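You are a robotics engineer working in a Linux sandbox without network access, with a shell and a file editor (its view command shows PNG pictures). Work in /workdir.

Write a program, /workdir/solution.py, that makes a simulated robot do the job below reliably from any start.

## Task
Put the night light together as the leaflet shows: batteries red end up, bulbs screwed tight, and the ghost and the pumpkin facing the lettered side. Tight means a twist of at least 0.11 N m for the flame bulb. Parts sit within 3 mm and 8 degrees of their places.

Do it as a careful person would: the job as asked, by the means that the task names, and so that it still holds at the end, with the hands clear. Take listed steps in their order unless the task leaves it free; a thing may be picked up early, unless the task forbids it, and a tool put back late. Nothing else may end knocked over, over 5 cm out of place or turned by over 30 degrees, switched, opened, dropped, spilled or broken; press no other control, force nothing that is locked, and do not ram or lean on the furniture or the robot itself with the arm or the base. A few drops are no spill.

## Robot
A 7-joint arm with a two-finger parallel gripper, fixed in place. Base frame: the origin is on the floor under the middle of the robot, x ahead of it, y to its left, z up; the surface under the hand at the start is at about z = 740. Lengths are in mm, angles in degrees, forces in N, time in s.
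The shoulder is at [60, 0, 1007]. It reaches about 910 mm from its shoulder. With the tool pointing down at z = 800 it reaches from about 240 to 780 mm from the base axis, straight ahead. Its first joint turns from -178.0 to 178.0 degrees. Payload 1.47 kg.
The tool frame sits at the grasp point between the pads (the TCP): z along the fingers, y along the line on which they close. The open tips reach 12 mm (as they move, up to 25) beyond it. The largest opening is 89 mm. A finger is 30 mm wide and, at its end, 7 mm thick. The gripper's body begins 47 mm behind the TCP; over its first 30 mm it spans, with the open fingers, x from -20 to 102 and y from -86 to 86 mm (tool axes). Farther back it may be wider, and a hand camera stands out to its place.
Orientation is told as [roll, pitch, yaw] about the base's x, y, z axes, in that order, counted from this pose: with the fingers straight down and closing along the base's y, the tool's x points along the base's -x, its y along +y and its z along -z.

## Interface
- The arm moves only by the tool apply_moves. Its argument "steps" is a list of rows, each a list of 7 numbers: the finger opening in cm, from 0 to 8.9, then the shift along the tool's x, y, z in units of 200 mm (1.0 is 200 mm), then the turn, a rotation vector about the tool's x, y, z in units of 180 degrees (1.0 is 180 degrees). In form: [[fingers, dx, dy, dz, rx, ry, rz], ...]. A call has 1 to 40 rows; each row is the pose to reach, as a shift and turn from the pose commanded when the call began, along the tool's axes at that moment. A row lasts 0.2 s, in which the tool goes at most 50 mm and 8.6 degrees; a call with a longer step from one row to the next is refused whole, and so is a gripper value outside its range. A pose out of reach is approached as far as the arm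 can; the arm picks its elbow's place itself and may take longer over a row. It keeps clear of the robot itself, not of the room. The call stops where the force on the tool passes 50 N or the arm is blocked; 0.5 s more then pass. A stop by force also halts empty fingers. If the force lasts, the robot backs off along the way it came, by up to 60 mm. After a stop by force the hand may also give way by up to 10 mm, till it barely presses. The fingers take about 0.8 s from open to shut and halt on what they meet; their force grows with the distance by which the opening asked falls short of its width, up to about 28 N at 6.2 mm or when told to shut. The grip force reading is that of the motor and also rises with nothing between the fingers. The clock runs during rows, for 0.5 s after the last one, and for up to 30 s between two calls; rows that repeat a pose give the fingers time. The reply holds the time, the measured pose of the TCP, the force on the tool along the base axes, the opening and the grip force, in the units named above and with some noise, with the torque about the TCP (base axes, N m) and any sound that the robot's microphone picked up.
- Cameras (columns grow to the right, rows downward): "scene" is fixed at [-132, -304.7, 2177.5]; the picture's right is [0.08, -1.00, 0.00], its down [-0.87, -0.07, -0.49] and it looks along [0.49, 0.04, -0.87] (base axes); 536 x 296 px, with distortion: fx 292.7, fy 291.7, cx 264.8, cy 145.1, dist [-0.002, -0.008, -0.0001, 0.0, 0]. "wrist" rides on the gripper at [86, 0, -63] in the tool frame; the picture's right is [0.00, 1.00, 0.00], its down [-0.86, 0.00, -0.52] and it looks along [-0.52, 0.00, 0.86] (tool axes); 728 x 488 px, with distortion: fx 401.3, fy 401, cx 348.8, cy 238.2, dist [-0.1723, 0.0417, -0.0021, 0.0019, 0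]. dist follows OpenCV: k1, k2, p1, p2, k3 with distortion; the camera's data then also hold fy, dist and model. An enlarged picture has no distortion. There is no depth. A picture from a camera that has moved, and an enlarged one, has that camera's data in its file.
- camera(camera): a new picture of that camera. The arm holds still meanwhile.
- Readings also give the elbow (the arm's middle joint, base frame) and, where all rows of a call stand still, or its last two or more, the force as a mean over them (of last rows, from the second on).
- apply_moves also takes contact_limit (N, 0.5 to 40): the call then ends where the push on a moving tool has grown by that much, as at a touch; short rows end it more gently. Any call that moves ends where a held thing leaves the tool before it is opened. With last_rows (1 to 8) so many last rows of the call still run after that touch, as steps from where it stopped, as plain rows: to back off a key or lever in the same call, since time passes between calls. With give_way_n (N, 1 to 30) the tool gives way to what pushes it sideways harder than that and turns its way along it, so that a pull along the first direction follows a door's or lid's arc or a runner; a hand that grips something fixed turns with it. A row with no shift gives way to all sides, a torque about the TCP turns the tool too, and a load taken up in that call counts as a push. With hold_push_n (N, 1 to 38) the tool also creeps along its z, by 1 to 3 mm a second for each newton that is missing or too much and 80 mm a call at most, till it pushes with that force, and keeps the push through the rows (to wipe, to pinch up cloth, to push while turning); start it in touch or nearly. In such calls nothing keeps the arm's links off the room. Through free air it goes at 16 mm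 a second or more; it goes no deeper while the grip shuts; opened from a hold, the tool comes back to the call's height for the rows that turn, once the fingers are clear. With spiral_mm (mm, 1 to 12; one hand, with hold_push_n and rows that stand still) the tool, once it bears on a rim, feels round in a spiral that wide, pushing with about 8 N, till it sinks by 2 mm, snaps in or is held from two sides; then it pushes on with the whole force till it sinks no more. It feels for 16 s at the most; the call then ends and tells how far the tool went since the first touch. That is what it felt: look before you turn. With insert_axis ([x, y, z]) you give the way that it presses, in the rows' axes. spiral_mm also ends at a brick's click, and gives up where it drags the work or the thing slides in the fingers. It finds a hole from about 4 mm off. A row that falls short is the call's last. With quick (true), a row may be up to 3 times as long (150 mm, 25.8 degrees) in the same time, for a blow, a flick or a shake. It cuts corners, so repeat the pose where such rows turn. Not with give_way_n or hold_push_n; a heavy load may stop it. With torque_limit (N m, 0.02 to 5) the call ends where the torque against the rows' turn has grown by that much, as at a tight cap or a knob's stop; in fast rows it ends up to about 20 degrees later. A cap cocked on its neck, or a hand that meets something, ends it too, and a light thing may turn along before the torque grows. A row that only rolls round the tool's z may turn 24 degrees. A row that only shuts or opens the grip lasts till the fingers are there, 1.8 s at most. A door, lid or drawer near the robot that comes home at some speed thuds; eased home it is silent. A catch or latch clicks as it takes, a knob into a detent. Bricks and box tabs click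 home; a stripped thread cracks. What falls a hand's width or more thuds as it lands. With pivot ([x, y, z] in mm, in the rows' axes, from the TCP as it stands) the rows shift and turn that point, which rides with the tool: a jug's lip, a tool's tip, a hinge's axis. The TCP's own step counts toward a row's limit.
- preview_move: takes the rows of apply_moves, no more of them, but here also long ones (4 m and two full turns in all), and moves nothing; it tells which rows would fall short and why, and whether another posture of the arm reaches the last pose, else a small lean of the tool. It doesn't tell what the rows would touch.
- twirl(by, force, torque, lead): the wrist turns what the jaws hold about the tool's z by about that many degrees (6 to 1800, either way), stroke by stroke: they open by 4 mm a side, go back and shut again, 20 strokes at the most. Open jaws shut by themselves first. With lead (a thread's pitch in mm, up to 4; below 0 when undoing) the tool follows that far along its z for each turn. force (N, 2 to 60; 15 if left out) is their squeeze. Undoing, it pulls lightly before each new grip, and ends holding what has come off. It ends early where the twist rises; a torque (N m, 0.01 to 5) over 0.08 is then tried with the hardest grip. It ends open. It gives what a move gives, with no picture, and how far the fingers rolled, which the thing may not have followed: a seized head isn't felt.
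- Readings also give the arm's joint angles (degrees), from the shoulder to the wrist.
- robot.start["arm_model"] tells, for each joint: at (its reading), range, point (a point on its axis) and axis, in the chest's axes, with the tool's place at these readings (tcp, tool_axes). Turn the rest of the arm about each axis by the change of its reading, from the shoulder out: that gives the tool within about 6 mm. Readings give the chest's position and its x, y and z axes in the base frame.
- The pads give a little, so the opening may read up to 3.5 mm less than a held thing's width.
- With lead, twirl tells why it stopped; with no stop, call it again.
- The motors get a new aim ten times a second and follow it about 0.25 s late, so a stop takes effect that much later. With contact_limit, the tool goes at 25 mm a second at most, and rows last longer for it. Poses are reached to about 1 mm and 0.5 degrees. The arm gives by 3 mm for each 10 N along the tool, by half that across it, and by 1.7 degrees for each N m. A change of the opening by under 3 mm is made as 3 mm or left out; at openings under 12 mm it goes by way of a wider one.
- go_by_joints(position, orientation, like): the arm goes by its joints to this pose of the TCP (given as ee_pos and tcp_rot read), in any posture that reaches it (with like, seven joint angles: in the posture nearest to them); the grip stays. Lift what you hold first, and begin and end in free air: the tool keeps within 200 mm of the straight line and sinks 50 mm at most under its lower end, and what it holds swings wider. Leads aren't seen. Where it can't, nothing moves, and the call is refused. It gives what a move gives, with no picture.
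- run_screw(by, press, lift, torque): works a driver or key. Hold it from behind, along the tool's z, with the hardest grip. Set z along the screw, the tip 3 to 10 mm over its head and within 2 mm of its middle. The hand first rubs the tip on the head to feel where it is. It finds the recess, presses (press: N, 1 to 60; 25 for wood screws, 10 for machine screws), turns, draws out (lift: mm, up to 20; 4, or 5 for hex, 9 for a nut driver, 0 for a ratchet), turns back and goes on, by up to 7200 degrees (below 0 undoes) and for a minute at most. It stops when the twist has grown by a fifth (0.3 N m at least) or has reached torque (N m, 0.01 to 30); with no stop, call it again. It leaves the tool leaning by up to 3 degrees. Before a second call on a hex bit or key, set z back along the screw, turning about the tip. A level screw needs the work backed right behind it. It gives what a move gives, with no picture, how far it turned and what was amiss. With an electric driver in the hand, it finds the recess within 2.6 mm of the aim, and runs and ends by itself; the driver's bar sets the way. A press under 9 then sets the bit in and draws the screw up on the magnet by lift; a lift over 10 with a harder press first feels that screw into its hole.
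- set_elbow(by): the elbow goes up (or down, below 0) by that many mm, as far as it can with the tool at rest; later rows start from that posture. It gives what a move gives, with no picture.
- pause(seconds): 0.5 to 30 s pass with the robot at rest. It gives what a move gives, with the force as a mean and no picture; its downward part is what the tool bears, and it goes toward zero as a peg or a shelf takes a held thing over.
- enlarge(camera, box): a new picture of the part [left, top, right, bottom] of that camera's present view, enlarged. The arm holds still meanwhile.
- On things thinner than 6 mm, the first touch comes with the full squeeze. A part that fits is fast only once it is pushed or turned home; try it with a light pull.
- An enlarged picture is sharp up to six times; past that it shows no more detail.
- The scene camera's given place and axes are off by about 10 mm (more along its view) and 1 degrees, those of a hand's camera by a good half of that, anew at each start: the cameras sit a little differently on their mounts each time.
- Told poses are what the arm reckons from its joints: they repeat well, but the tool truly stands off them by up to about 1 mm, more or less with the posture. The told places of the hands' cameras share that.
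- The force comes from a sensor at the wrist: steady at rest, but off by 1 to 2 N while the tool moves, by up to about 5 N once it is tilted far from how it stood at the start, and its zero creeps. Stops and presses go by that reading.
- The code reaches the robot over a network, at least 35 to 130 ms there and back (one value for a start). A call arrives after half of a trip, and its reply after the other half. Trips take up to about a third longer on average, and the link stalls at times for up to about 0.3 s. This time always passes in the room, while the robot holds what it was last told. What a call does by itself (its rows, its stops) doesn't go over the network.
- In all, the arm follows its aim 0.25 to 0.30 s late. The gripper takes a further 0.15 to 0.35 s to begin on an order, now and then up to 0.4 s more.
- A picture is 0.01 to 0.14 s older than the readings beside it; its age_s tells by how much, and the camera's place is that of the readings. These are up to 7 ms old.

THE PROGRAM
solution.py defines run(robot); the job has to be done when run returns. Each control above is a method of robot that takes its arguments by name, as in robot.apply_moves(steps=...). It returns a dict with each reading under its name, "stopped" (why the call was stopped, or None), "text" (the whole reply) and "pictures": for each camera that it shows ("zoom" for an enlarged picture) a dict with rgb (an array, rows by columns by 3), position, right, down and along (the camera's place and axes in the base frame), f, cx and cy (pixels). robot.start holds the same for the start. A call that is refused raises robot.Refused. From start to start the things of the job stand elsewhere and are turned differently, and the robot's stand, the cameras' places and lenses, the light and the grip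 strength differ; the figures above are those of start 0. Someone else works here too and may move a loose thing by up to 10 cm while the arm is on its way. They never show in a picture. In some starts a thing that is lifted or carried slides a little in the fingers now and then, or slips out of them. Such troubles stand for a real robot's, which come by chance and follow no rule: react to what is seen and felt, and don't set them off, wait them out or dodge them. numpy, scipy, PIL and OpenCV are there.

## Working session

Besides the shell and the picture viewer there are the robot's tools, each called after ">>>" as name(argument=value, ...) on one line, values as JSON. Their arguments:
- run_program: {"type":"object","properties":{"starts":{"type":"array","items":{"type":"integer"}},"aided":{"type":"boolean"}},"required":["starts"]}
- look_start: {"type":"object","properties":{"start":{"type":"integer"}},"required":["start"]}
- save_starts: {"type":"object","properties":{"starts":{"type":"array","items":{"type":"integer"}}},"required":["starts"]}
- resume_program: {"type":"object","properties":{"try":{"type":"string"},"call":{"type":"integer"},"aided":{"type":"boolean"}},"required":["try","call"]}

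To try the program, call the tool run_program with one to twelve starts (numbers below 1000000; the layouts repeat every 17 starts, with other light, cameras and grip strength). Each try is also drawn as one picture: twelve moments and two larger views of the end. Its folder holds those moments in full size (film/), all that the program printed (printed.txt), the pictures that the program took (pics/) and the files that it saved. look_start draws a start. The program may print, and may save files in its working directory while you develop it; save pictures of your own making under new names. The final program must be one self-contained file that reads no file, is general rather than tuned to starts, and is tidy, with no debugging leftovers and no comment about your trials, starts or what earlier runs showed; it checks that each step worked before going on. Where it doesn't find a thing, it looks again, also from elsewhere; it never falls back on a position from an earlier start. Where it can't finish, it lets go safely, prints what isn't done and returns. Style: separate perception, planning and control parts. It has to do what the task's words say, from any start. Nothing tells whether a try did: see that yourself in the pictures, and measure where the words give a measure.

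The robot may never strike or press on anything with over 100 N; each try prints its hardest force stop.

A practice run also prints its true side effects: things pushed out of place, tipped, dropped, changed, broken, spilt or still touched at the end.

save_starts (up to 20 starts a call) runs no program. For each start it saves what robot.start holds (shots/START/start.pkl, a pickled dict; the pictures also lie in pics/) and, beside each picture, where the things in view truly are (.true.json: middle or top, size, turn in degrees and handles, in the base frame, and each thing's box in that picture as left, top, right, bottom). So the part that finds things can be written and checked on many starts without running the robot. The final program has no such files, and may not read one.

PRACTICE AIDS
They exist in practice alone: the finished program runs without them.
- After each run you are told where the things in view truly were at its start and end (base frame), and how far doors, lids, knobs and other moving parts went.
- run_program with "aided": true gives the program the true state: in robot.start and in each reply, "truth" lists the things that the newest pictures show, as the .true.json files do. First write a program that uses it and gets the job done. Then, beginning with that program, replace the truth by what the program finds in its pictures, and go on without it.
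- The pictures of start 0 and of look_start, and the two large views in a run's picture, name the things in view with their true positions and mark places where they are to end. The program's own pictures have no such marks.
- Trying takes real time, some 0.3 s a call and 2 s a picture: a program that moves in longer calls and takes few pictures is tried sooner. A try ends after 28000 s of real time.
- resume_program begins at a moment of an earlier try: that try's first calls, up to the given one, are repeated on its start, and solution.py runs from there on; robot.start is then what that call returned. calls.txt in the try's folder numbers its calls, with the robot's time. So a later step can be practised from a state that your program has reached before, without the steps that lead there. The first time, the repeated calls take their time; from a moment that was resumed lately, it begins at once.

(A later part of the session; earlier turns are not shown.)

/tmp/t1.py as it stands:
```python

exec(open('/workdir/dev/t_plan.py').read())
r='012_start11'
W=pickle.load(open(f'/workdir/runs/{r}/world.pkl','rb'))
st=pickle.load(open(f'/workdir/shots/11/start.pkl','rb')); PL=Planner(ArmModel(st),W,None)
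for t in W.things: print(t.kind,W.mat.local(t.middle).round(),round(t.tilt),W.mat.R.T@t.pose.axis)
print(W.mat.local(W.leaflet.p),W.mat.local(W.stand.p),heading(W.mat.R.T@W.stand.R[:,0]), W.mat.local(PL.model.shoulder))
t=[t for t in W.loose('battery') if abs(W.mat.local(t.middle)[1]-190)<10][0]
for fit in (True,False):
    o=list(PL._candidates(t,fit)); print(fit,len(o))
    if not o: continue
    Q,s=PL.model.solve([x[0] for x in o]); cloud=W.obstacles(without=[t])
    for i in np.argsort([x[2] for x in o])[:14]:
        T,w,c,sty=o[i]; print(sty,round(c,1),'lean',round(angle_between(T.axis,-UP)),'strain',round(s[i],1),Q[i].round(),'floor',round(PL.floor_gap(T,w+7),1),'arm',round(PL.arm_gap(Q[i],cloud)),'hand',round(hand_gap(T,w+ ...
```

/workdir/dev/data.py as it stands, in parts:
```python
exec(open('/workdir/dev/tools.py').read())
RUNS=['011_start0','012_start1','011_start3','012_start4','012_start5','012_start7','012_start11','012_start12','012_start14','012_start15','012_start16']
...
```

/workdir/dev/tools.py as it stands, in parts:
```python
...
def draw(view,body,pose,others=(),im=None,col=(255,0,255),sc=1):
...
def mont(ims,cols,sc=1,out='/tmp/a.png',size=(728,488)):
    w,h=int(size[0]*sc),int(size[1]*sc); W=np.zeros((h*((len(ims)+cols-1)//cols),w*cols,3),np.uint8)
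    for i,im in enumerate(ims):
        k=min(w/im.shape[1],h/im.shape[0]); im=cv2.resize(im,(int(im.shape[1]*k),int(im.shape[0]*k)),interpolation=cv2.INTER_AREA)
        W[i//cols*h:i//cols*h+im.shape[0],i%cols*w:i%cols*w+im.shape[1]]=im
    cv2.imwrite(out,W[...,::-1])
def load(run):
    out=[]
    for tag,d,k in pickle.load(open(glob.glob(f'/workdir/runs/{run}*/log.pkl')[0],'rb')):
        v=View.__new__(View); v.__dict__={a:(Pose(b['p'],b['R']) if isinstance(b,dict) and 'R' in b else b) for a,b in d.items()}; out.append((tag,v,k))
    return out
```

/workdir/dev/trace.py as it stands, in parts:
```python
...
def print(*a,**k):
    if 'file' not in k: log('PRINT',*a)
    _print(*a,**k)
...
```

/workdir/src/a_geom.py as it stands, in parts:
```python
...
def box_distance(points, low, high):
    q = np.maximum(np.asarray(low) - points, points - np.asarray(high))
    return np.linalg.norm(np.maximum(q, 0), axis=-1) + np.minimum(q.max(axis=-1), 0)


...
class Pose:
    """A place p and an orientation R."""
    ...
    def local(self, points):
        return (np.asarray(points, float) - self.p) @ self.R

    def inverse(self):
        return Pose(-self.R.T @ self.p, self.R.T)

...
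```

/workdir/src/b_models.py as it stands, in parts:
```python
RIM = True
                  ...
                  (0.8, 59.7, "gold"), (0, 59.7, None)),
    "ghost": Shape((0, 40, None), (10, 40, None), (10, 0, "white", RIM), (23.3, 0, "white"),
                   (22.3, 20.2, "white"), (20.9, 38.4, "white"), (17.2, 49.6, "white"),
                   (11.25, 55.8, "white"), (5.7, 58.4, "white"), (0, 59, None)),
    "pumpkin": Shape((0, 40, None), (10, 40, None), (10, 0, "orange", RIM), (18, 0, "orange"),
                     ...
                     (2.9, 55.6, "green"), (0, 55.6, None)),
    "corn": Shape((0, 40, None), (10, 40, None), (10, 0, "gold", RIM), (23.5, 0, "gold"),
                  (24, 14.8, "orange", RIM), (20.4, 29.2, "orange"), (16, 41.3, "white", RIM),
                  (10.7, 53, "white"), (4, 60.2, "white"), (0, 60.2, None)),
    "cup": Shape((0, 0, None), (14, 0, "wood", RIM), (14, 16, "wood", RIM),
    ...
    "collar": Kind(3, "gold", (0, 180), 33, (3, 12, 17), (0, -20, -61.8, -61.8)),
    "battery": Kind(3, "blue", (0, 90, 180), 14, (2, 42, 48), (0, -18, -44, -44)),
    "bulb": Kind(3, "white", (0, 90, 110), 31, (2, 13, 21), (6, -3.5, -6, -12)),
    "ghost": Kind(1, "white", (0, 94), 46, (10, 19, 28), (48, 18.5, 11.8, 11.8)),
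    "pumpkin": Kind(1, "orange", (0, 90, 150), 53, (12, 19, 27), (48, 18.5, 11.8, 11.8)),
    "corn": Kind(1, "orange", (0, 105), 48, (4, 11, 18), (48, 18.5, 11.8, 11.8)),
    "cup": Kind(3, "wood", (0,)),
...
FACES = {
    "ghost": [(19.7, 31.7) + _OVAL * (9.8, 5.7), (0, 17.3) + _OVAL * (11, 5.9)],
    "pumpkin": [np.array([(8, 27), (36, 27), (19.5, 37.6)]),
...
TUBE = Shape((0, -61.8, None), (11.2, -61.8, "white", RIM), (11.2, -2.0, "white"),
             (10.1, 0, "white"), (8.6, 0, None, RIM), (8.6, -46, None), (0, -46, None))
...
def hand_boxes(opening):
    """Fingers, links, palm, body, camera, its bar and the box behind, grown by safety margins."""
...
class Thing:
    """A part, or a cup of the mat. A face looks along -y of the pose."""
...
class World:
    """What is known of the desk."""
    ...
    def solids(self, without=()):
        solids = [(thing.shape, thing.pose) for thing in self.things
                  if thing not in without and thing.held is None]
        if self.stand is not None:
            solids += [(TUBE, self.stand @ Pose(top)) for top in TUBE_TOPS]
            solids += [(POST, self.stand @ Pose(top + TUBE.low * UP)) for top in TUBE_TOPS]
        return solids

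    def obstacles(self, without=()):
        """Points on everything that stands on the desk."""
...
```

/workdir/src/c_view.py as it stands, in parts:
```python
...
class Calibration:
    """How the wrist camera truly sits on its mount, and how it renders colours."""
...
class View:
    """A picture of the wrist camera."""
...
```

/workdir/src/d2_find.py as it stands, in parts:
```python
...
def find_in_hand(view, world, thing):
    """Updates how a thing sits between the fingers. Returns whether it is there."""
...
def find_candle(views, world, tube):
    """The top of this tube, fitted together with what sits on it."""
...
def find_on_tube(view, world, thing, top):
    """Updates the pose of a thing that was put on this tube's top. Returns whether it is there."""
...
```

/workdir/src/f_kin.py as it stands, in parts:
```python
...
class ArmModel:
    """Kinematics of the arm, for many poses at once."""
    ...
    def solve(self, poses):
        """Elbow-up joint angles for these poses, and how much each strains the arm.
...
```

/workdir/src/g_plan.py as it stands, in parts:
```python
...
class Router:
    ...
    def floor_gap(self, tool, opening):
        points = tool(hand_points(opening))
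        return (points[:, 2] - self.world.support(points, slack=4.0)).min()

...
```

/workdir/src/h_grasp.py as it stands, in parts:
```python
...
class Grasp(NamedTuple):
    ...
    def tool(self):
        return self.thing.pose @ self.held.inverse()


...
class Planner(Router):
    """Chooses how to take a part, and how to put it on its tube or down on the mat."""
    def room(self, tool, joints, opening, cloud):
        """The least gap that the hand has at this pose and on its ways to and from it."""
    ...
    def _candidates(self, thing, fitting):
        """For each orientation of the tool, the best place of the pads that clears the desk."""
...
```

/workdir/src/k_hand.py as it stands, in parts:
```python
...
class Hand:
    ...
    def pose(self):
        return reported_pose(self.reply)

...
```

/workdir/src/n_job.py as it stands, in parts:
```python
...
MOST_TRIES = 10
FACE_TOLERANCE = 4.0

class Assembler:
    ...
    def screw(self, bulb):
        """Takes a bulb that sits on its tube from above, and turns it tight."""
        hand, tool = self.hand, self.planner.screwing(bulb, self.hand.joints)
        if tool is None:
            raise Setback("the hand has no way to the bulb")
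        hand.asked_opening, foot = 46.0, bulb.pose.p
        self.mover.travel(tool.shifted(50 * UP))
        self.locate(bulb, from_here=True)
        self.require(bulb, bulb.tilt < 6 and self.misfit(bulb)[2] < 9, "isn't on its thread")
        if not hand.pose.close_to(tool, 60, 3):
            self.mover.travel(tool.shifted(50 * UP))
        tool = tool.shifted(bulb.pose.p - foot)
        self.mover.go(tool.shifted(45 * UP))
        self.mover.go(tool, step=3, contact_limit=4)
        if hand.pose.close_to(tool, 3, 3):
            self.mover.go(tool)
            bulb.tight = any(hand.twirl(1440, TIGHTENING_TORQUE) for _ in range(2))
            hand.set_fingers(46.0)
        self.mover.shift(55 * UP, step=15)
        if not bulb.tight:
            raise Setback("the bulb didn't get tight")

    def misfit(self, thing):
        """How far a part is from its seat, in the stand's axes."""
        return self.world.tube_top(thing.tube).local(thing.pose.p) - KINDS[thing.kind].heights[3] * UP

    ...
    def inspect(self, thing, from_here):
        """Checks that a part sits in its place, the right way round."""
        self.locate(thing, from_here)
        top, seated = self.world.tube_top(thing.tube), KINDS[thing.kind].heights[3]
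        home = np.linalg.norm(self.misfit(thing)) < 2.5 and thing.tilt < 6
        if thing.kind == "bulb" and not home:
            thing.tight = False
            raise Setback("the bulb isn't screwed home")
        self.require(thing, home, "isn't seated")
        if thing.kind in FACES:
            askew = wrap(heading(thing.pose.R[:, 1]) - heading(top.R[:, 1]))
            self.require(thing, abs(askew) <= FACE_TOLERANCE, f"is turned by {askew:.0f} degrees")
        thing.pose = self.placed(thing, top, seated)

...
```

```bash
cd /workdir; cut -c1-210 runs/014_start10/dev.log
```

```text
   2     5s  untwist [  68.3  -35.3  -31.4  119.9  -17.5   91.2 -138.5] [ -5.  -31.2  -0.7 137.9  -0.5  40.3   0.6]
   7    12s  untwist [ -1.  -41.2  34.6 140.    8.3  46.8  28.6] [ 35.2 -30.    5.6 134.5 -22.1  51.2  51.5]
  14    22s  untwist [ 28.9 -56.2 -56.7 130.5 -38.2  57.1 -12.6] [-42.9 -24.4  -5.4 129.5  26.3  54.  -60.5]
  18    26s  calibrate 5 [-0.6 -1.6 -0. ] [ 0.  -0.1  0.1]
  18    26s  find_stand 5 1.0 (array([ 549.2, -236.3,  738.6]), np.float64(82.0))
  29    50s  calibrate 10 [ 2.1  0.5 -6.4] [ 0.3 -0.1  0. ]
  29    50s  find_stand 10 0.99 (array([ 548.6, -239.2,  745.6]), np.float64(82.0))
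  29    50s  parts 10 [('collar', [-123.0, -74.0], 0), ('corn', [296.0, 46.0], 0), ('pumpkin', [162.0, -68.0], 0), ('collar', [-361.0, -5.0], 0), ('bulb', [75.0, -114.0], 89), ('ghost', [410.0, 29.0], 1), ('col
  29    50s  face pumpkin False -1 err [ 0.7 -0.  -0.1] tilt 0/0 yaw -1
  29    50s  face ghost True -147 err [0.  1.3 0.3] tilt 1/0 yaw 1
  29    50s STEP collar 0 real 63 cpu 27
  29    50s GRASP collar 0 ('collar', 'fit', 'cost 0.9 lean 0 pitch -0', array([447.8, 197.2, 754.9]))
  33    82s  relocate collar True 0.83 [-0.1 -0.3 -0.1] err [ 0.7  0.9 -0.2] tilt 0/0
  37    91s  grip 32.9 27.5 [ 0.7 -0.   0.1] [  8.6  14.1  17.6 135.9  -7.4  31.  131.3]
  41    98s  in_hand True 0.97 [-1.  -0.8  0.4] 0.9
  41    98s  stand True 0.99 [-0.1 -0.2  0.2]
  43    99s  in_hand True 0.98 [-0.2 -0.   0.1] 0.1
  43    99s  candle 0.97 [ 0.1  0.  -0.1]
  47   111s  lower True [ -0.1  -0.4 -61.5] [2.4 1.3 0.5] [-26.   30.6  -8.6 100.8   4.7  49.9 116. ]
  50   114s  candle 0.96 [ 0.2 -0.2 -0.2]
  50   114s  on_tube collar True 1.0 [ -0.2   0.4 -61.3] err [ 1.2 -0.1  0. ] tilt 0/0
  50   114s STEP collar 2 real 132 cpu 30
  50   114s GRASP collar 2 ('collar', 'fit', 'cost 1.7 lean 0 pitch 0', array([378.8, -40.6, 755.1]))
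  54   126s  relocate collar True 0.87 [ 0.  -0.2 -0.4] err [ 0.9  0.2 -0.4] tilt 0/0
  58   135s  grip 32.9 27.4 [ 0.4  0.3 -0.1] [-10.8  -3.7   3.7 158.7   0.   25.5  27.7]
  62   140s  in_hand True 0.91 [-1.1 -1.4  0.5] 0.9
  62   140s  stand True 0.89 [-0.   0.4  0. ]
  64   141s  in_hand True 0.98 [-0.   0.1 -0.1] 0.1
  64   141s  candle 0.99 [ 0.  -0.1 -0.1]
  67   143s   stop apply_moves stopped in row 9: the force on the tool changed by as much as was asked; the commanded pos [-0.3, 1.0, -0.5] 
  70   155s   stop apply_moves stopped in row 16: the force on the tool changed by as much as was asked; the commanded po [0.6, 1.4, 0.0] 
  71   160s  lower True [ -0.3   0.6 -62.2] [-1.6  2.4  0.8] [-15.4  21.4  -2.6 115.6   0.7  42.4  24.3]
  74   164s  candle 0.96 [ 0.3 -0.5 -0.1]
  74   164s  on_tube collar True 0.97 [ -0.7   0.3 -61.4] err [ 0.7 -0.2  0. ] tilt 0/0
  74   164s STEP collar 1 real 212 cpu 32
  74   164s GRASP collar 1 ('collar', 'fit', 'cost 1.9 lean 0 pitch 0', array([338.4, 134.1, 754. ]))
  78   175s  relocate collar True 0.92 [-0.3 -1.1  1.1] err [1.2 0.  0. ] tilt 0/0
  82   183s  grip 31.9 22.0 [ 0.3 -0.2  0.4] [ 16.   -6.5   9.9 161.7   3.9  24.7 -72.8]
  85   189s  in_hand True 0.97 [-0.7  0.3  0.6] 1.2
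  85   189s  stand True 0.89 [-0.6  0.1 -0. ]
  87   190s  in_hand True 0.99 [-0.3 -0.2  0.8] 0.1
  87   190s  candle 0.97 [0.4 0.3 0.1]
  91   202s  lower True [ -0.5   0.1 -62.4] [-2.2 -1.1  0.4] [-13.5  22.9 -14.4 109.1   9.3  48.8 -75.1]
  94   205s  candle 0.97 [0.5 0.1 0.1]
  94   205s  on_tube collar True 1.0 [  0.1  -0.6 -61.3] err [0.5 0.4 0.1] tilt 0/0
  94   205s STEP battery 0 real 268 cpu 34
  94   205s GRASP battery 0 ('battery', 'fit', 'cost 0.1 lean 0 pitch -0', array([378. , 191.4, 770.9]))
  97   213s  relocate battery True 0.9 [-0.3 -0.6  0.2] err [ 0.8 -0.1  0.1] tilt 0/0
 101   221s  grip 14.1 19.9 [ 0.2  0.2 -0.2] [ 11.9  -0.8  19.3 148.5  -0.1  32.7  25.1]
 105   228s  in_hand True 0.81 [-0.7 -1.1  0.1] 0.7
 105   228s  stand True 0.81 [ 0.   0.1 -0.2]
 107   230s  in_hand True 0.94 [-0.2  0.8 -0.1] 0.7
 107   230s  candle 0.93 [-0.6  0.7 -1.1]
 110   231s   stop apply_moves stopped in row 23: the force on the tool changed by as much as was asked; the commanded po [1.0, -1.1, -0.2] 
 112   238s   stop apply_moves stopped in row 4: the force on the tool changed by as much as was asked; the commanded pos [1.4, -1.6, -0.7] 
 113   240s  lower True [ -0.6  -0.1 -26.2] [ 0.2 -0.4 -0.1] [-21.7  24.6 -14.4 100.3   8.1  55.2  23. ]
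 116   243s  candle 0.96 [-0.6  0.6 -0.3]
 116   243s  on_tube battery True 0.99 [ -0.2  -0.2 -43.2] err [ 0.5  0.4 -0. ] tilt 1/0
 116   243s STEP battery 2 real 326 cpu 36
 116   243s GRASP battery 2 ('battery', 'fit', 'cost 0.1 lean 0 pitch -0', array([572. , -12.9, 770.9]))
 120   254s  relocate battery True 0.74 [-0.5 -0.1 -0. ] err [ 0.7  1.  -0.2] tilt 0/0
 124   262s  grip 14.1 20.2 [ 0.2 -0.1 -0.3] [ -9.3  21.4   8.1 118.2  -4.3  40.7 -72. ]
 128   267s  in_hand True 0.95 [ 0.2  0.7 -0.8] 0.6
 128   267s  stand True 0.96 [ 0.3 -1.1  0.2]
 130   268s  in_hand True 0.98 [-0.5 -0.6  0.5] 0.2
 130   268s  candle 0.94 [-0.2 -0.2  0.9]
 133   276s  lower True [  0.5   0.2 -31.2] [-0.2  0.   0.4] [-18.5  15.9   0.5 112.6   0.5  51.1 -68.5]
 136   279s  candle 0.94 [-0.2 -0.4  0.2]
 136   279s  on_tube battery True 0.97 [  0.1  -0.2 -41.7] err [1.1 0.5 1.8] tilt 1/0
 136   279s STEP battery 1 real 369 cpu 38
 136   279s GRASP battery 1 ('battery', 'fit', 'cost 0.1 lean 1 pitch -0', array([529.6, 261.4, 772. ]))
 139   286s  relocate battery True 0.65 [ 0.2  2.7 -3.5] err [ 0.4  1.1 -2.7] tilt 6/0
 143   294s  grip 13.7 20.2 [-0.3 -0.2  0.1] [  8.5  24.7  20.  116.4  -6.4  36.9 -49.6]
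 147   300s  in_hand True 0.99 [-2.4 -1.  -3.1] 6.0
 147   300s  stand True 0.87 [-0.   0.8 -0. ]
 149   302s  in_hand True 0.99 [ 0.  -0.2  0.3] 0.3
 149   302s  candle 0.97 [0.6 0.5 0.6]
 152   309s  lower True [  0.8   0.  -28. ] [-0.2  0.1  0. ] [-24.2  15.   -4.2 110.3   7.8  51.4 -61.5]
 155   312s  candle 1.0 [0.9 0.1 1. ]
 155   312s  on_tube battery True 0.96 [  0.1   0.2 -42.6] err [1.4 0.  1.9] tilt 1/0
 155   312s STEP bulb 0 real 409 cpu 40
 155   312s GRASP bulb 0 ('bulb', 'fit', 'cost 2.6 lean 50 pitch 40', array([ 335.8, -423.2,  761.3]))
 158   320s  relocate bulb True 0.97 [ 1.3 -1.5  0.9] err [ 1.1  1.3 -0.1] tilt 90/90
 162   329s  grip 30.8 27.2 [-0.3 -0.1  1. ] [ -65.2   39.6  -10.6  101.7   53.    76.2 -146. ]
 167   339s  in_hand True 0.93 [-1.1 -1.1 -0.1] 0.5
 167   339s  stand True 0.78 [-0.5  0.4 -0.5]
 169   341s  in_hand True 0.99 [-0.5  0.3  0.8] 0.8
 169   341s  candle 0.76 [ 0.   0.4 -0.4]
 172   342s   stop apply_moves stopped in row 11: the force on the tool changed by as much as was asked; the commanded po [-0.2, -0.4, 0.4] 
 173   347s  lower True [-0.4  0.3 -6.5] [-0.1 -0.3  0.5] [-35.9  51.9 -21.   62.8  43.   99.1  39.3]
 178   356s  candle 0.98 [-0.6 -0.4  0.4]
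 178   356s  on_tube bulb True 0.97 [ 0.1 -0.8 -6.1] err [1.1 0.2 0.1] tilt 0/0
 182   361s   stop twirl the twist at the wrist rose to the torque asked for [-0.2, -0.3, 0.2] 
 182   436s  twirl True 1038.0 [-0.5 -0.4 -4.6]
 185   438s  candle 0.92 [-0.3 -0.3  0.2]
 185   438s  on_tube bulb True 0.96 [ -0.1  -0.  -11.9] err [-0.1 -0.3  0.6] tilt 0/0
 185   438s STEP bulb 2 real 606 cpu 43
 185   438s GRASP bulb 2 ('bulb', 'fit', 'cost 3.3 lean 29 pitch 60', array([ 338.7, -238. ,  761.3]))
 189   451s  untwist [-12.8 -26.9 -42.3 146.2  14.1  52.1 -93.2] [-58.1 -23.2  -2.  123.   28.5  82.4 -96.5]
 192   457s  relocate bulb True 1.0 [ 1.7 -2.3  0.5] err [0.4 0.7 0.8] tilt 89/90
 196   466s  grip 30.4 27.2 [-0.4 -0.  -0.1] [ -50.     5.3    0.4  149.    56.8   34.9 -132. ]
 200   477s  in_hand True 0.9 [-0.8  0.1  0.1] 0.8
 200   477s  stand True 0.84 [-0.1 -1.4 -0.8]
 202   478s  in_hand True 0.94 [0.2 0.1 0.4] 0.3
 202   478s  candle 0.95 [-0.3 -0.3  0.2]
 205   483s  lower True [ 0.5 -0.7 -6.6] [ 1.5 -0.2 -0.4] [ -5.3  50.2  13.2  73.4 -50.2 106.  -36.3]
 210   492s  candle 0.82 [1.1 0.9 0.8]
 210   492s  on_tube bulb True 0.97 [ 0.5 -0.5 -5.9] err [1.8 0.3 0.4] tilt 0/0
 214   564s  twirl False 1060.0 [-1.5 -0.4 -5.2]
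 215   564s   stop twirl the twist at the wrist rose to the torque asked for [0.3, -0.4, 0.5] 
 215   586s  twirl True 10.0 [0.2 0.  0. ]
 218   589s  candle 0.85 [0.  0.1 0.1]
 218   589s  on_tube bulb True 0.96 [  0.6  -0.5 -11.9] err [1.8 0.5 0.6] tilt 0/0
 218   589s STEP bulb 1 real 847 cpu 46
 218   589s GRASP bulb 1 ('bulb', 'PARK', 'cost 3.5 lean 8 pitch -90', array([ 416.3, -575.8,  761.2]))
 221   599s  relocate bulb True 0.98 [ 3.1 -1.4  1.2] err [ 0.5 -0.2  0.6] tilt 91/90
 225   608s  grip 30.8 27.3 [0.6 0.3 0.3] [-45.1  49.1 -19.6  79.   27.2  52.3  24.6]
 230   621s  in_hand True 0.99 [ 1.2 -0.5  0.8] 0.5
 233   625s   stop apply_moves stopped in row 11: the force on the tool changed by as much as was asked; the commanded po [0.4, -0.6, 0.5] 
 236   632s GRASP bulb 1 ('bulb', 'fit', 'cost 2.6 lean 50 pitch 40', array([ 342.2, -483.7,  761.3]))
 240   644s  untwist [ -5.5  38.9 -45.4  90.7 -22.6  74.3 112.4] [-31.3   2.1  -5.  103.5 -44.8  97.4 117.3]
 243   650s  relocate bulb True 0.95 [ 0.6 -2.5  0.3] err [-0.2 -0.2 -0.4] tilt 90/90
 247   659s  grip 30.4 27.3 [ 0.1 -0.3 -0.1] [-39.6  44.8  -5.6  93.  -47.2  68.6 134.8]
 251   667s  in_hand True 0.9 [-0.  -0.8  0.7] 1.2
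 251   667s  stand True 0.84 [ 0.3  0.9 -0.4]
 253   669s  in_hand True 0.98 [0.  0.3 1.2] 1.2
 253   669s  candle 0.86 [ 0.2  0.9 -0.9]
 256   671s   stop apply_moves stopped in row 11: the force on the tool changed by as much as was asked; the commanded po [-2.0, -1.3, 0.9] 
 257   675s  lower True [-1.   0.9 -6.4] [-2.1 -1.5  0.5] [-61.2  26.5  21.9 102.9  33.5  64.9  61.9]
 262   684s  candle 0.98 [-0.  -0.3  0.4]
 262   684s  on_tube bulb True 0.99 [-0.2 -0.  -6. ] err [1.4 0.1 0.5] tilt 0/0
 266   756s  twirl False 1050.0 [-1.7 -0.6 -5.5]
 267   756s   stop twirl the twist at the wrist rose to the torque asked for [0.3, -0.9, -0.3] 
 267   778s  twirl True 20.0 [0.  0.2 0. ]
 270   781s  candle 0.94 [ 0.   0.1 -0.1]
 270   781s  on_tube bulb True 0.97 [ -0.3  -0.  -12. ] err [1.5 0.1 0.5] tilt 0/0
 270   781s STEP ghost 0 real 1162 cpu 52
 274   791s  relocate ghost True 1.0 [-0.1  0.3  1.3] err [-0.2  2.2  1.5] tilt 0/0 yaw 1
 274   791s  face ghost True 0 err [-0.2  2.2  1.5] tilt 0/0 yaw 1
 274   791s GRASP ghost 0 ('ghost', 'fit', 'cost 0.9 lean 0 pitch 0', array([ 480.8, -572.8,  777.5]))
 277   800s  relocate ghost True 0.98 [ 0.2 -0.4 -0. ] err [0.1 2.  1.5] tilt 0/0 yaw 1
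 281   809s  grip 46.0 27.2 [ 0.1 -0.2 -0.3] [ -52.7   65.    -2.1   47.4    1.8   67.4 -139.2]
 286   820s  in_hand True 0.56 [-0.4 -0.8  0.6] 0.2
 286   820s  face ghost True 1 err [ 1.4 -0.8  0.4] tilt 0/0 yaw 2
 286   820s  stand True 0.91 [-0.6 -0.2 -0.4]
 288   821s  in_hand True 0.68 [ 0.  -0.3 -0.1] 0.1
 288   821s  face ghost True 0 err [ 1.4 -1.   0.7] tilt 0/0 yaw 2
 288   821s  candle 0.95 [ 0.2 -0.2  0.4]
 291   823s   stop apply_moves stopped in row 26: the force on the tool changed by as much as was asked; the commanded po [2.1, -2.3, -1.2] 
 293   832s  lower True [ 0.   0.1 12.7] [ 2.1 -2.5  2.4] [-18.8  24.9 -17.6  97.7   8.1  58.8   8.4]
 296   835s  candle 0.92 [-0.5  0.   0.7]
 296   835s  on_tube ghost True 1.0 [-0.3 -0.2 13.3] err [ 1.3 -0.3  1.7] tilt 0/0 yaw 2
 296   835s  face ghost True -1 err [ 1.3 -0.3  1.7] tilt 0/0 yaw 1
 296   835s STEP corn 2 real 1226 cpu 54
 296   835s GRASP corn 2 ('corn', 'fit', 'cost 0.2 lean 0 pitch 0', array([ 498.3, -459. ,  778.3]))
 299   846s  relocate corn False 0.1 [0. 0. 0.] err [ 21.3 -76.    1.3] tilt 0/0
 304   855s  find_stand 2 0.87 (array([ 548.7, -239.6,  746.4]), np.float64(81.6))
 304   855s  parts 2 [('corn', [219.0, 25.0], 0)] missing []
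 304   855s PRINT corn, right tube: the corn wasn't where it had been seen
 304   855s STEP corn 2 real 1243 cpu 57
 304   855s GRASP corn 2 ('corn', 'fit', 'cost 0.9 lean 20 pitch 20', array([ 477.4, -382. ,  777.2]))
 308   868s  relocate corn True 0.94 [0.1 0.3 0.9] err [0.7 1.  1.1] tilt 0/0
 312   877s  grip 48.1 27.7 [-0.  -0.1  0.5] [-28.   45.8 -27.8  86.8  37.6  70.6  31.2]
 316   882s  in_hand True 0.91 [ 0.  -0.8 -0.4] 0.4
 316   882s  stand True 0.93 [ 0.3 -0.2 -0.2]
 318   884s  in_hand True 0.91 [-0.3 -0.3 -0.3] 0.3
 318   884s  candle 0.96 [ 0.1 -0.   0.2]
 321   886s   stop apply_moves stopped in row 23: the force on the tool changed by as much as was asked; the commanded po [0.0, -0.1, -1.0] 
 323   892s   stop apply_moves stopped in row 10: the force on the tool changed by as much as was asked; the commanded po [0.3, -0.4, -0.5] 
 325   896s   stop apply_moves stopped in row 3: the force on the tool changed by as much as was asked; the commanded pos [0.0, -0.5, -0.6] 
 326   898s  lower True [ 0.7 -0.2 14.5] [ 0.  -0.5 -0.6] [ -8.2  28.  -19.4  92.4  21.8  78.   29.7]
 329   901s  candle 0.96 [ 0.1 -0.2  0.2]
 329   901s  on_tube corn True 0.95 [ 0.2 -0.3 14.1] err [0.8 0.3 1.5] tilt 1/0
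 329   901s STEP pumpkin 1 real 1301 cpu 59
 332   908s  relocate pumpkin True 0.86 [ 0.2 -0.3  0.5] err [ 0.8 -0.4  0.5] tilt 0/0 yaw -1
 332   908s  face pumpkin True 1 err [ 0.8 -0.4  0.5] tilt 0/0 yaw -0
 332   908s GRASP pumpkin 1 ('pumpkin', 'fit', 'cost 0.2 lean 0 pitch -0', array([ 384.8, -325.4,  774.5]))
 335   915s  relocate pumpkin True 0.81 [-0.   0.1 -0.4] err [ 0.7 -0.3  0.1] tilt 0/0 yaw -0
 339   924s  grip 53.6 27.7 [-0.1  0.1  0.3] [-17.   18.8 -27.4 130.6  15.   33.3  38.6]
 342   931s  in_hand True 0.65 [-0.7  0.6  1.2] 1.5
 342   931s  face pumpkin True 1 err [-1.6 -0.2 -1.8] tilt 1/0 yaw 1
 342   931s  stand True 0.8 [-0.4  0.5  0.4]
 344   932s  in_hand True 0.64 [-0.1  0.1 -0.2] 0.4
 344   932s  face pumpkin True 1 err [-0.9 -0.2 -1.3] tilt 1/1 yaw 2
 344   932s  candle 0.92 [ 0.5 -0.2  0.1]
 347   934s   stop apply_moves stopped in row 27: the force on the tool changed by as much as was asked; the commanded po [-2.2, -2.2, -1.8] 
 348   942s  lower True [-0.3  1.3 12.9] [-3.2 -1.6 -0.9] [ -9.6  18.1 -19.3 102.6   8.4  61.3 -18. ]
 351   945s  candle 0.95 [ 0.5 -0.1  0.2]
 351   945s  on_tube pumpkin True 0.77 [ 0.3 -0.  12.5] err [ 1.4 -0.1  1.4] tilt 0/0 yaw -4
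 351   945s  face pumpkin True 4 err [ 1.4 -0.1  1.4] tilt 0/0 yaw -0
 351   945s STEP ghost 0 real 1358 cpu 61
 353   948s  candle 0.92 [-1.2 -0.2 -0.3]
 353   948s  on_tube ghost True 0.99 [ 0.2 -0.9 13.2] err [1.7 0.2 1.6] tilt 0/0 yaw 2
 353   948s  face ghost True -2 err [1.7 0.2 1.6] tilt 0/0 yaw -0
 353   948s STEP corn 2 real 1361 cpu 62
 355   950s  candle 0.83 [ 1.  -0.2  0.1]
 355   950s  on_tube corn True 0.99 [-0.2 -0.1 13.7] err [0.6 0.1 1.5] tilt 0/0
 355   950s STEP pumpkin 1 real 1363 cpu 62
 357   952s  candle 0.95 [-0.   0.2 -0.2]
 357   952s  on_tube pumpkin True 0.87 [ 0.5  0.2 12.2] err [ 1.  -0.2  0.7] tilt 0/0 yaw -4
 357   952s  face pumpkin True 4 err [ 1.  -0.2  0.7] tilt 0/0 yaw -0
 357   952s PRINT pumpkin, middle tube: the pumpkin is turned by 4 degrees
 357   952s STEP pumpkin 1 real 1366 cpu 63
 357   952s GRASP pumpkin 1 ('pumpkin', 'fit', 'cost 0.2 lean 0 pitch -0', array([ 549. , -239.2,  913.7]))
 359   955s  relocate pumpkin True 0.94 [ 0.4  0.1 -0.2] err [ 1.3 -0.   0.5] tilt 0/0 yaw -0
 363   964s  grip 53.6 27.8 [ 0.4 -0.3  0. ] [-10.5  17.2 -17.3 104.2   5.7  59.1 -26.2]
 366   967s  in_hand True 0.79 [-1.4 -0.4  1. ] 3.1
 366   967s  face pumpkin True 0 err [ 1.9  0.6 -0.7] tilt 3/1 yaw 1
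 366   967s  stand True 0.81 [-0.3  0.6 -0.1]
 368   969s  in_hand True 0.81 [ 0.7  0.  -1. ] 1.0
 368   969s  face pumpkin True 0 err [1.1 0.4 0.3] tilt 1/3 yaw 0
 368   969s  candle 0.94 [ 0.7 -0.4  0.6]
 371   977s  lower True [ 0.4 -0.1 12.1] [-0.2 -1.2  1.2] [-10.9  15.9 -17.1 106.3   6.6  56.5 -23.2]
 374   980s  candle 0.91 [ 1.1 -0.1  0.4]
 374   980s  on_tube pumpkin True 0.9 [ 0.2 -0.1 11.8] err [1.8 0.1 0.6] tilt 0/0 yaw 1
 374   980s  face pumpkin True -1 err [1.8 0.1 0.6] tilt 0/0 yaw -0
 375   982s PRINT The night light is put together.
 375   982s END real 1408
```

View /workdir/runs/014_start10/film.png

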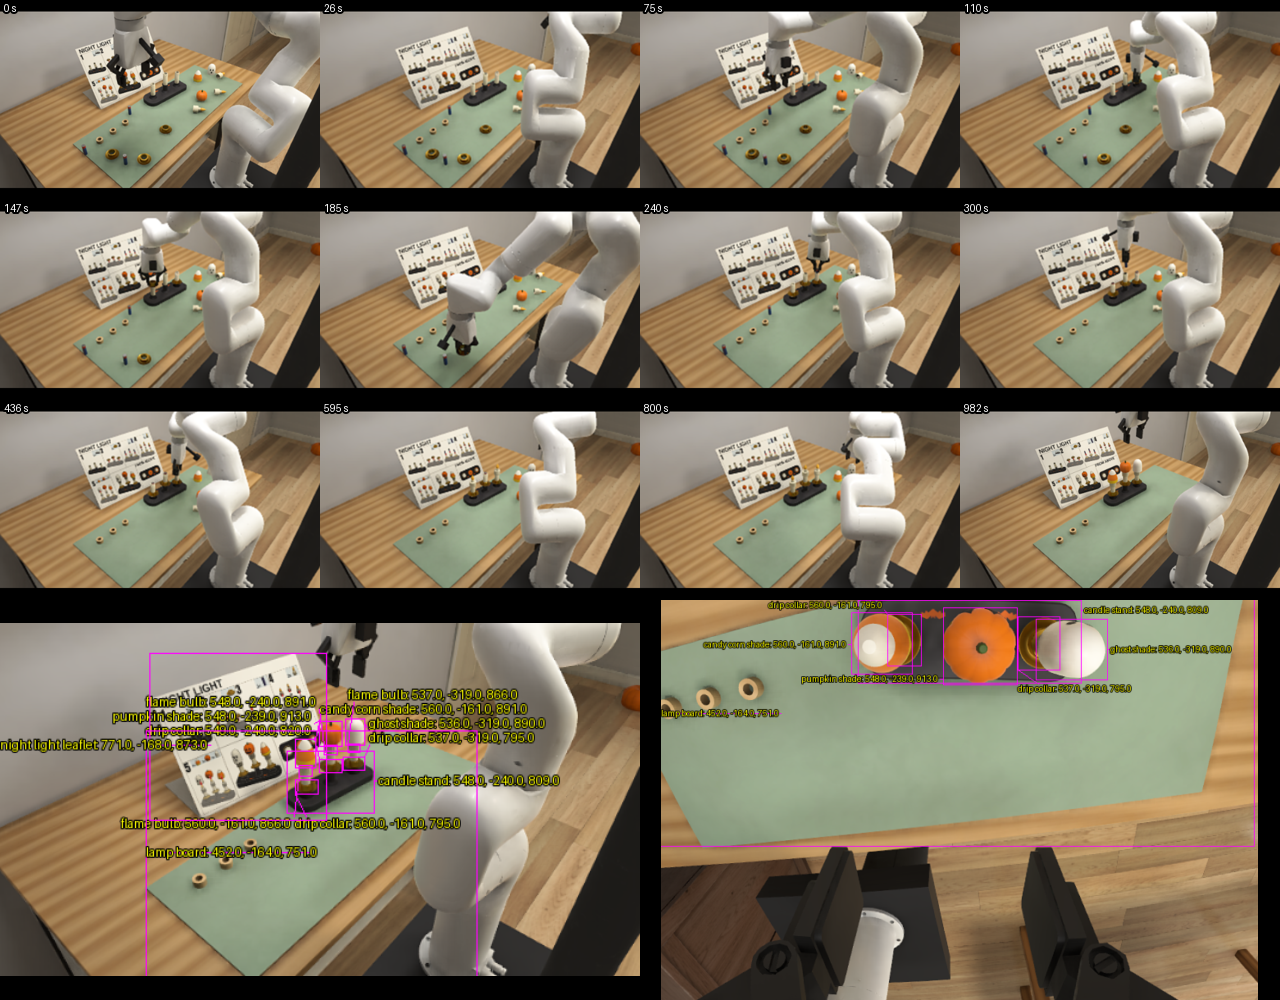

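```bash
cd /workdir; cat > dev/replay.py <<'E'
exec(open('/workdir/dev/tools.py').read())
def unpl(x):
    if isinstance(x,tuple) and x and isinstance(x[0],str) and x[0]=='P': return Pose(x[1],x[2])
    if isinstance(x,tuple) and x and isinstance(x[0],str) and x[0]=='T':
        t=Thing(x[1]['kind'],None); t.__dict__.update({k:unpl(v) for k,v in x[1].items()}); return t
    if isinstance(x,list): return [unpl(v) for v in x]
    return x
_C={}
def snaps(run):
    if run not in _C: _C[run]=pickle.load(open(glob.glob(f'/workdir/runs/{run}*/snap.pkl')[0],'rb'))
    return _C[run]
def world_of(s):
    W=World(); W.__dict__.update({k:unpl(v) for k,v in s['world'].items()}); return W
def snap(run,n,final=False):
    S=snaps(run)['snaps']; s=[x for x in S if x['n']==n][0]; c=S[-1] if final else s
    f=[f for f in glob.glob(f'/workdir/runs/{run}*/pics/{n:03d}_*.png') if 'scene' not in f][0]
    C=Calibration(); C.mount_error=unpl(c['mount']); C.balance=c['balance']
    return View(dict(s['pic'],rgb=cv2.imread(f)[...,::-1]),unpl(s['tool']),s['opening'],C),world_of(s)
def planner(run,W):
    st=snaps(run)['start']; m=ArmModel(st); v=snap(run,snaps(run)['snaps'][0]['n'])[0]
    return Planner(m,W,v.tool.inverse()@v.told)
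def label(im,t): cv2.putText(im,str(t),(5,25),0,.8,(255,255,0),2); return im
E
cat > /tmp/t.py <<'E'
exec(open('/workdir/dev/replay.py').read())
ims=[]
for n,kind in ((136,'battery'),(155,'battery'),(353,'ghost'),(355,'corn'),(357,'pumpkin')):
    v,W=snap('014',n); t=[t for t in W.things if t.kind==kind and t.tube is not None and not t.checked][0]
    top,q=find_candle([v],W,t.tube); find_on_tube(v,W,t,top); print(n,top.local(t.pose.p))
    im=draw(v,t.body,t.pose,W.solids(without=[t])); ims.append(label(draw(v,[(TUBE,Pose())],top,[(x.shape,x.pose) for x in W.things],im,(0,255,0)),n))
v,W=snap('014',288); t=W.load; find_in_hand(v,W,t); ims.append(draw(v,t.body,t.pose,W.solids()))
mont(ims,3,.9)
E
export OMP_NUM_THREADS=1; python3 /tmp/t.py
```

```text
Traceback (most recent call last):
  File "/tmp/t.py", line 4, in <module>
    v,W=snap('014',n); t=[t for t in W.things if t.kind==kind and t.tube is not None and not t.checked][0]
        ~~~~^^^^^^^^^
  File "<string>", line 16, in snap
IndexError: list index out of range
```

View /tmp/a.png

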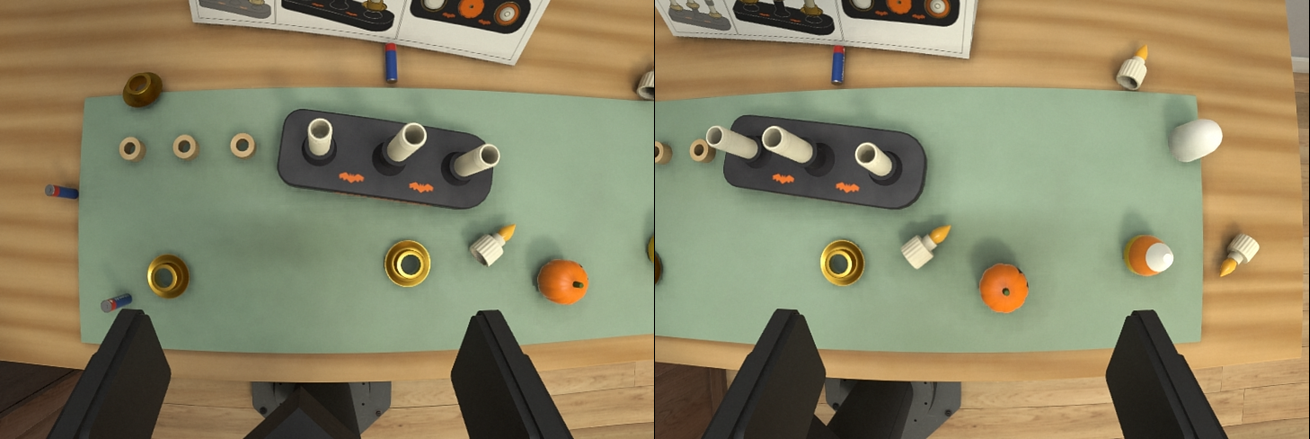

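```bash
cd /workdir; ls runs/014_start10/pics/*.png | xargs -n1 basename | tr '\n' ' '; du -sh runs/014_start10; df -h /workdir | tail -1; python3 -c "
import pickle;print([s['n'] for s in pickle.load(open('runs/014_start10/snap.pkl','rb'))['snaps']])"
```

```text
000_scene.png 000_wrist.png 005_wrist.png 011_wrist.png 013_wrist.png 019_wrist.png 022_wrist.png 026_wrist.png 029_wrist.png 031_wrist.png 034_wrist.png 036_wrist.png 042_wrist.png 052_wrist.png 054_zoom.png 062_zoom.png 067_wrist.png 077_wrist.png 079_zoom.png 092_zoom.png 097_wrist.png 105_wrist.png 107_zoom.png 115_zoom.png 119_wrist.png 128_wrist.png 130_zoom.png 140_zoom.png 145_wrist.png 153_wrist.png 156_zoom.png 162_zoom.png 166_wrist.png 175_wrist.png 177_zoom.png 183_zoom.png 187_wrist.png 197_wrist.png 199_zoom.png 209_zoom.png 217_zoom.png 224_wrist.png 233_wrist.png 235_zoom.png 244_zoom.png 253_zoom.png 257_wrist.png 266_wrist.png 280_wrist.png 289_wrist.png 291_zoom.png 300_zoom.png 309_zoom.png 313_zoom.png 317_wrist.png 326_wrist.png 328_zoom.png 336_zoom.png 340_wrist.png 343_wrist.png 345_wrist.png 349_wrist.png 357_wrist.png 359_zoom.png 371_zoom.png 374_zoom.png 377_wrist.png 384_wrist.png 386_zoom.png 394_zoom.png 396_zoom.png 398_zoom.png 400_zoom.png 402_wrist.png 409_wrist.png 411_zoom.png 417_zoom.png 38M	runs/014_start10
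/dev/vda        252G  2.0G   80G   3% /
[4, 9, 11, 16, 18, 21, 23, 25, 27, 29, 33, 41, 43, 50, 54, 62, 64, 74, 78, 85, 87, 94, 97, 105, 107, 116, 120, 128, 130, 136, 139, 147, 149, 155, 158, 167, 169, 178, 185, 192, 200, 202, 210, 218, 221, 230, 243, 251, 253, 262, 270, 274, 277, 286, 288, 296, 299, 302, 304, 308, 316, 318, 329, 332, 335, 342, 344, 351, 353, 355, 357, 359, 366, 368, 374]
```

```bash
cd /workdir; tail -2 runs/014_start10/calls.txt; python3 - <<'E'
s=open('dev/replay.py').read()
s=s.replace("""f=[f for f in glob.glob(f'/workdir/runs/{run}*/pics/{n:03d}_*.png') if 'scene' not in f][0]""","""f=sorted((f for f in glob.glob(f'/workdir/runs/{run}*/pics/*.png') if 'scene' not in f),key=lambda f:int(os.path.basename(f).split('_')[0]))[1+[x['n'] for x in S].index(n)]""")
open('dev/replay.py','w').write(s)
E
export OMP_NUM_THREADS=1; python3 /tmp/t.py
```

```text
374 980.3 s enlarge
375 982.4 s apply_moves
136 [  0.18  -0.21 -41.72]
155 [  0.23   0.03 -42.51]
353 [ 0.25 -0.92 13.23]
355 [-0.19 -0.08 13.68]
357 [ 0.54  0.22 12.24]
```

View /tmp/a.png

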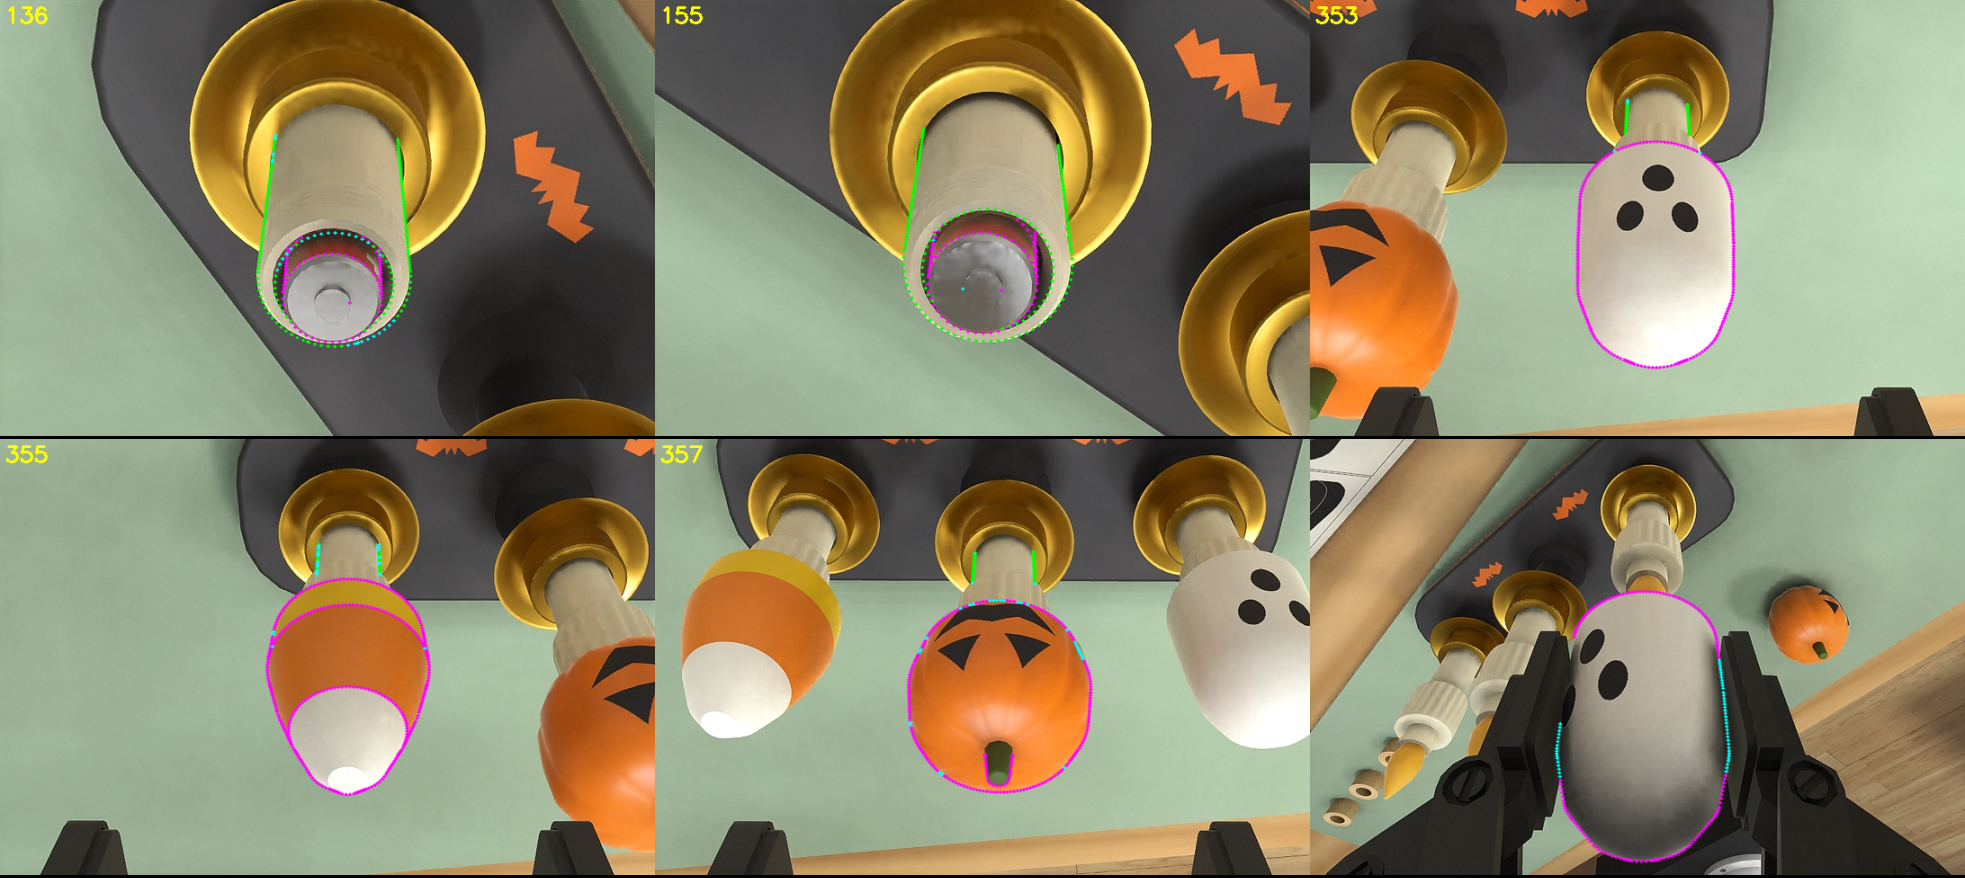

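```bash
cd /workdir; cat > dev/sub.py <<'E'
def sub(f,a,b,n=1):
    f='/workdir/src/'+f; s=open(f).read(); assert s.count(a)>=1,(f,a); open(f,'w').write(s.replace(a,b) if n==0 else s.replace(a,b,n))
E
python3 - <<'E'
exec(open('/workdir/dev/sub.py').read())
sub('b_models.py','''(10, 0, "white", RIM), (23.3, 0, "white"),
                   (22.3, 20.2, "white"), (20.9, 38.4, "white"), (17.2, 49.6, "white"),
                   (11.25, 55.8, "white"), (5.7, 58.4, "white"), (0, 59, None)),''','''(10, 0, "white", RIM), (22, 0, "white"),
                   (23.3, 1, "white"), (22.3, 21.2, "white"), (20.9, 39.4, "white"),
                   (17.2, 50.6, "white"), (11.25, 56.8, "white"), (5.7, 59.4, "white"),
                   (0, 60, None)),''')
sub('b_models.py','''(10, 0, "gold", RIM), (23.5, 0, "gold"),
                  (24, 14.8, "orange", RIM), (20.4, 29.2, "orange"), (16, 41.3, "white", RIM),
                  (10.7, 53, "white"), (4, 60.2, "white"), (0, 60.2, None)),''','''(10, 0, "gold", RIM), (22, 0, "gold"),
                  (23.5, 1.4, "gold"), (24, 16.2, "orange", RIM), (20.4, 30.6, "orange"),
                  (16, 42.7, "white", RIM), (10.7, 54.4, "white"), (4, 61.6, "white"),
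                  (0, 61.6, None)),''')
sub('b_models.py','(19.7, 31.7) + _OVAL * (9.8, 5.7), (0, 17.3)','(19.7, 32.7) + _OVAL * (9.8, 5.7), (0, 18.3)')
sub('b_models.py','(48, 18.5, 11.8, 11.8)','(48, 18.5, 12.2, 12.2)',0)
sub('b_models.py','(0, -18, -44, -44)','(0, -18, -43, -43)')
sub('b_models.py','48, (4, 11, 18)','48, (5, 12, 19)')
sub('n_job.py','FACE_TOLERANCE = 4.0','SEAT_TOLERANCE, FACE_TOLERANCE = 2.8, 5.0')
sub('n_job.py','self.misfit(thing)) < 2.5','self.misfit(thing)) < SEAT_TOLERANCE')
sub('n_job.py','TIGHTENING_TORQUE) for _ in range(2)','TIGHTENING_TORQUE) for _ in range(3)')
E
cat >> /tmp/t1.py <<'E'
print('--')
o=list(PL._candidates(t,False)); Q,s=PL.model.solve([x[0] for x in o]); cloud=W.obstacles(without=[t])
res=[(PL.room(T,q,w+7,cloud),sty,c,ss,q[6],PL.floor_gap(T,w+7),T) for (T,w,c,sty),q,ss in zip(o,Q,s) if np.isfinite(ss)]
for r in sorted(res,key=lambda r:-r[0])[:8]:
    T=r[-1]; lo,hi=hand_boxes(21); P=T.local(cloud); d=[box_distance(P,a,b).min() for a,b in zip(lo,hi)]
    print(np.round(r[0],1),r[1],np.round(r[2:6],1),np.round(d))
E
export OMP_NUM_THREADS=1; sed -i 's/for fit in (True,False):/for fit in ():/; s/^for t in W.things: print.*//' /tmp/t1.py; sed -i "s/^W=pickle.load(.*/&\nfor t in W.things: t.parked=False; t.misses=0/" /tmp/t1.py; python3 /tmp/t1.py
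```

```text
[-69.9  224.95  -6.  ] [-40.68  65.99   0.44] -8.05985057789989 [ -65.55 -456.65  261.1 ]
--
1.4 (90, 10, np.int64(270)) [  2.7   1.5 165.8   2.6] [22. 17. 28. 21. 35. 25. 39. 23. 29. 21.  1. 21.  2.]
0.4 (90, 25, np.int64(101)) [   1.8    2.1 -171.3    2.3] [12. 12. 19. 18. 26. 26. 31. 31. 36. 29.  7. 27.  0.]
0.1 (90, 25, np.int64(0)) [   0.9    2.6 -175.7    2.8] [12. 10. 19. 17. 26. 24. 31. 28. 34. 26.  6. 27.  0.]
0.0 (90, 25, np.int64(0)) [   0.3    3.1 -179.2    4. ] [12. 10. 19. 16. 27. 23. 31. 25. 31. 24.  7. 27.  0.]
-0.3 (90, 25, np.int64(0)) [  0.    2.9 177.2   5.2] [12.  9. 19. 15. 27. 21. 32. 23. 29. 21.  7. 27. -0.]
-0.6 (90, 10, np.int64(270)) [   2.7    2.1 -170.9    2.6] [20. 19. 26. 26. 34. 34. 39. 39. 45. 37. -1. 18.  8.]
-1.1 (100, 40, np.int64(424)) [  3.3   1.7 167.7   1.9] [ 8.  5. 16.  9. 27. 19. 35. 22. 29. 27. -1. 17.  7.]
-1.4 (110, 40, np.int64(512)) [   3.4    3.  -178.2    2. ] [-1. -1.  4.  4. 20. 16. 30. 24. 34. 38.  0.  6. 19.]
```

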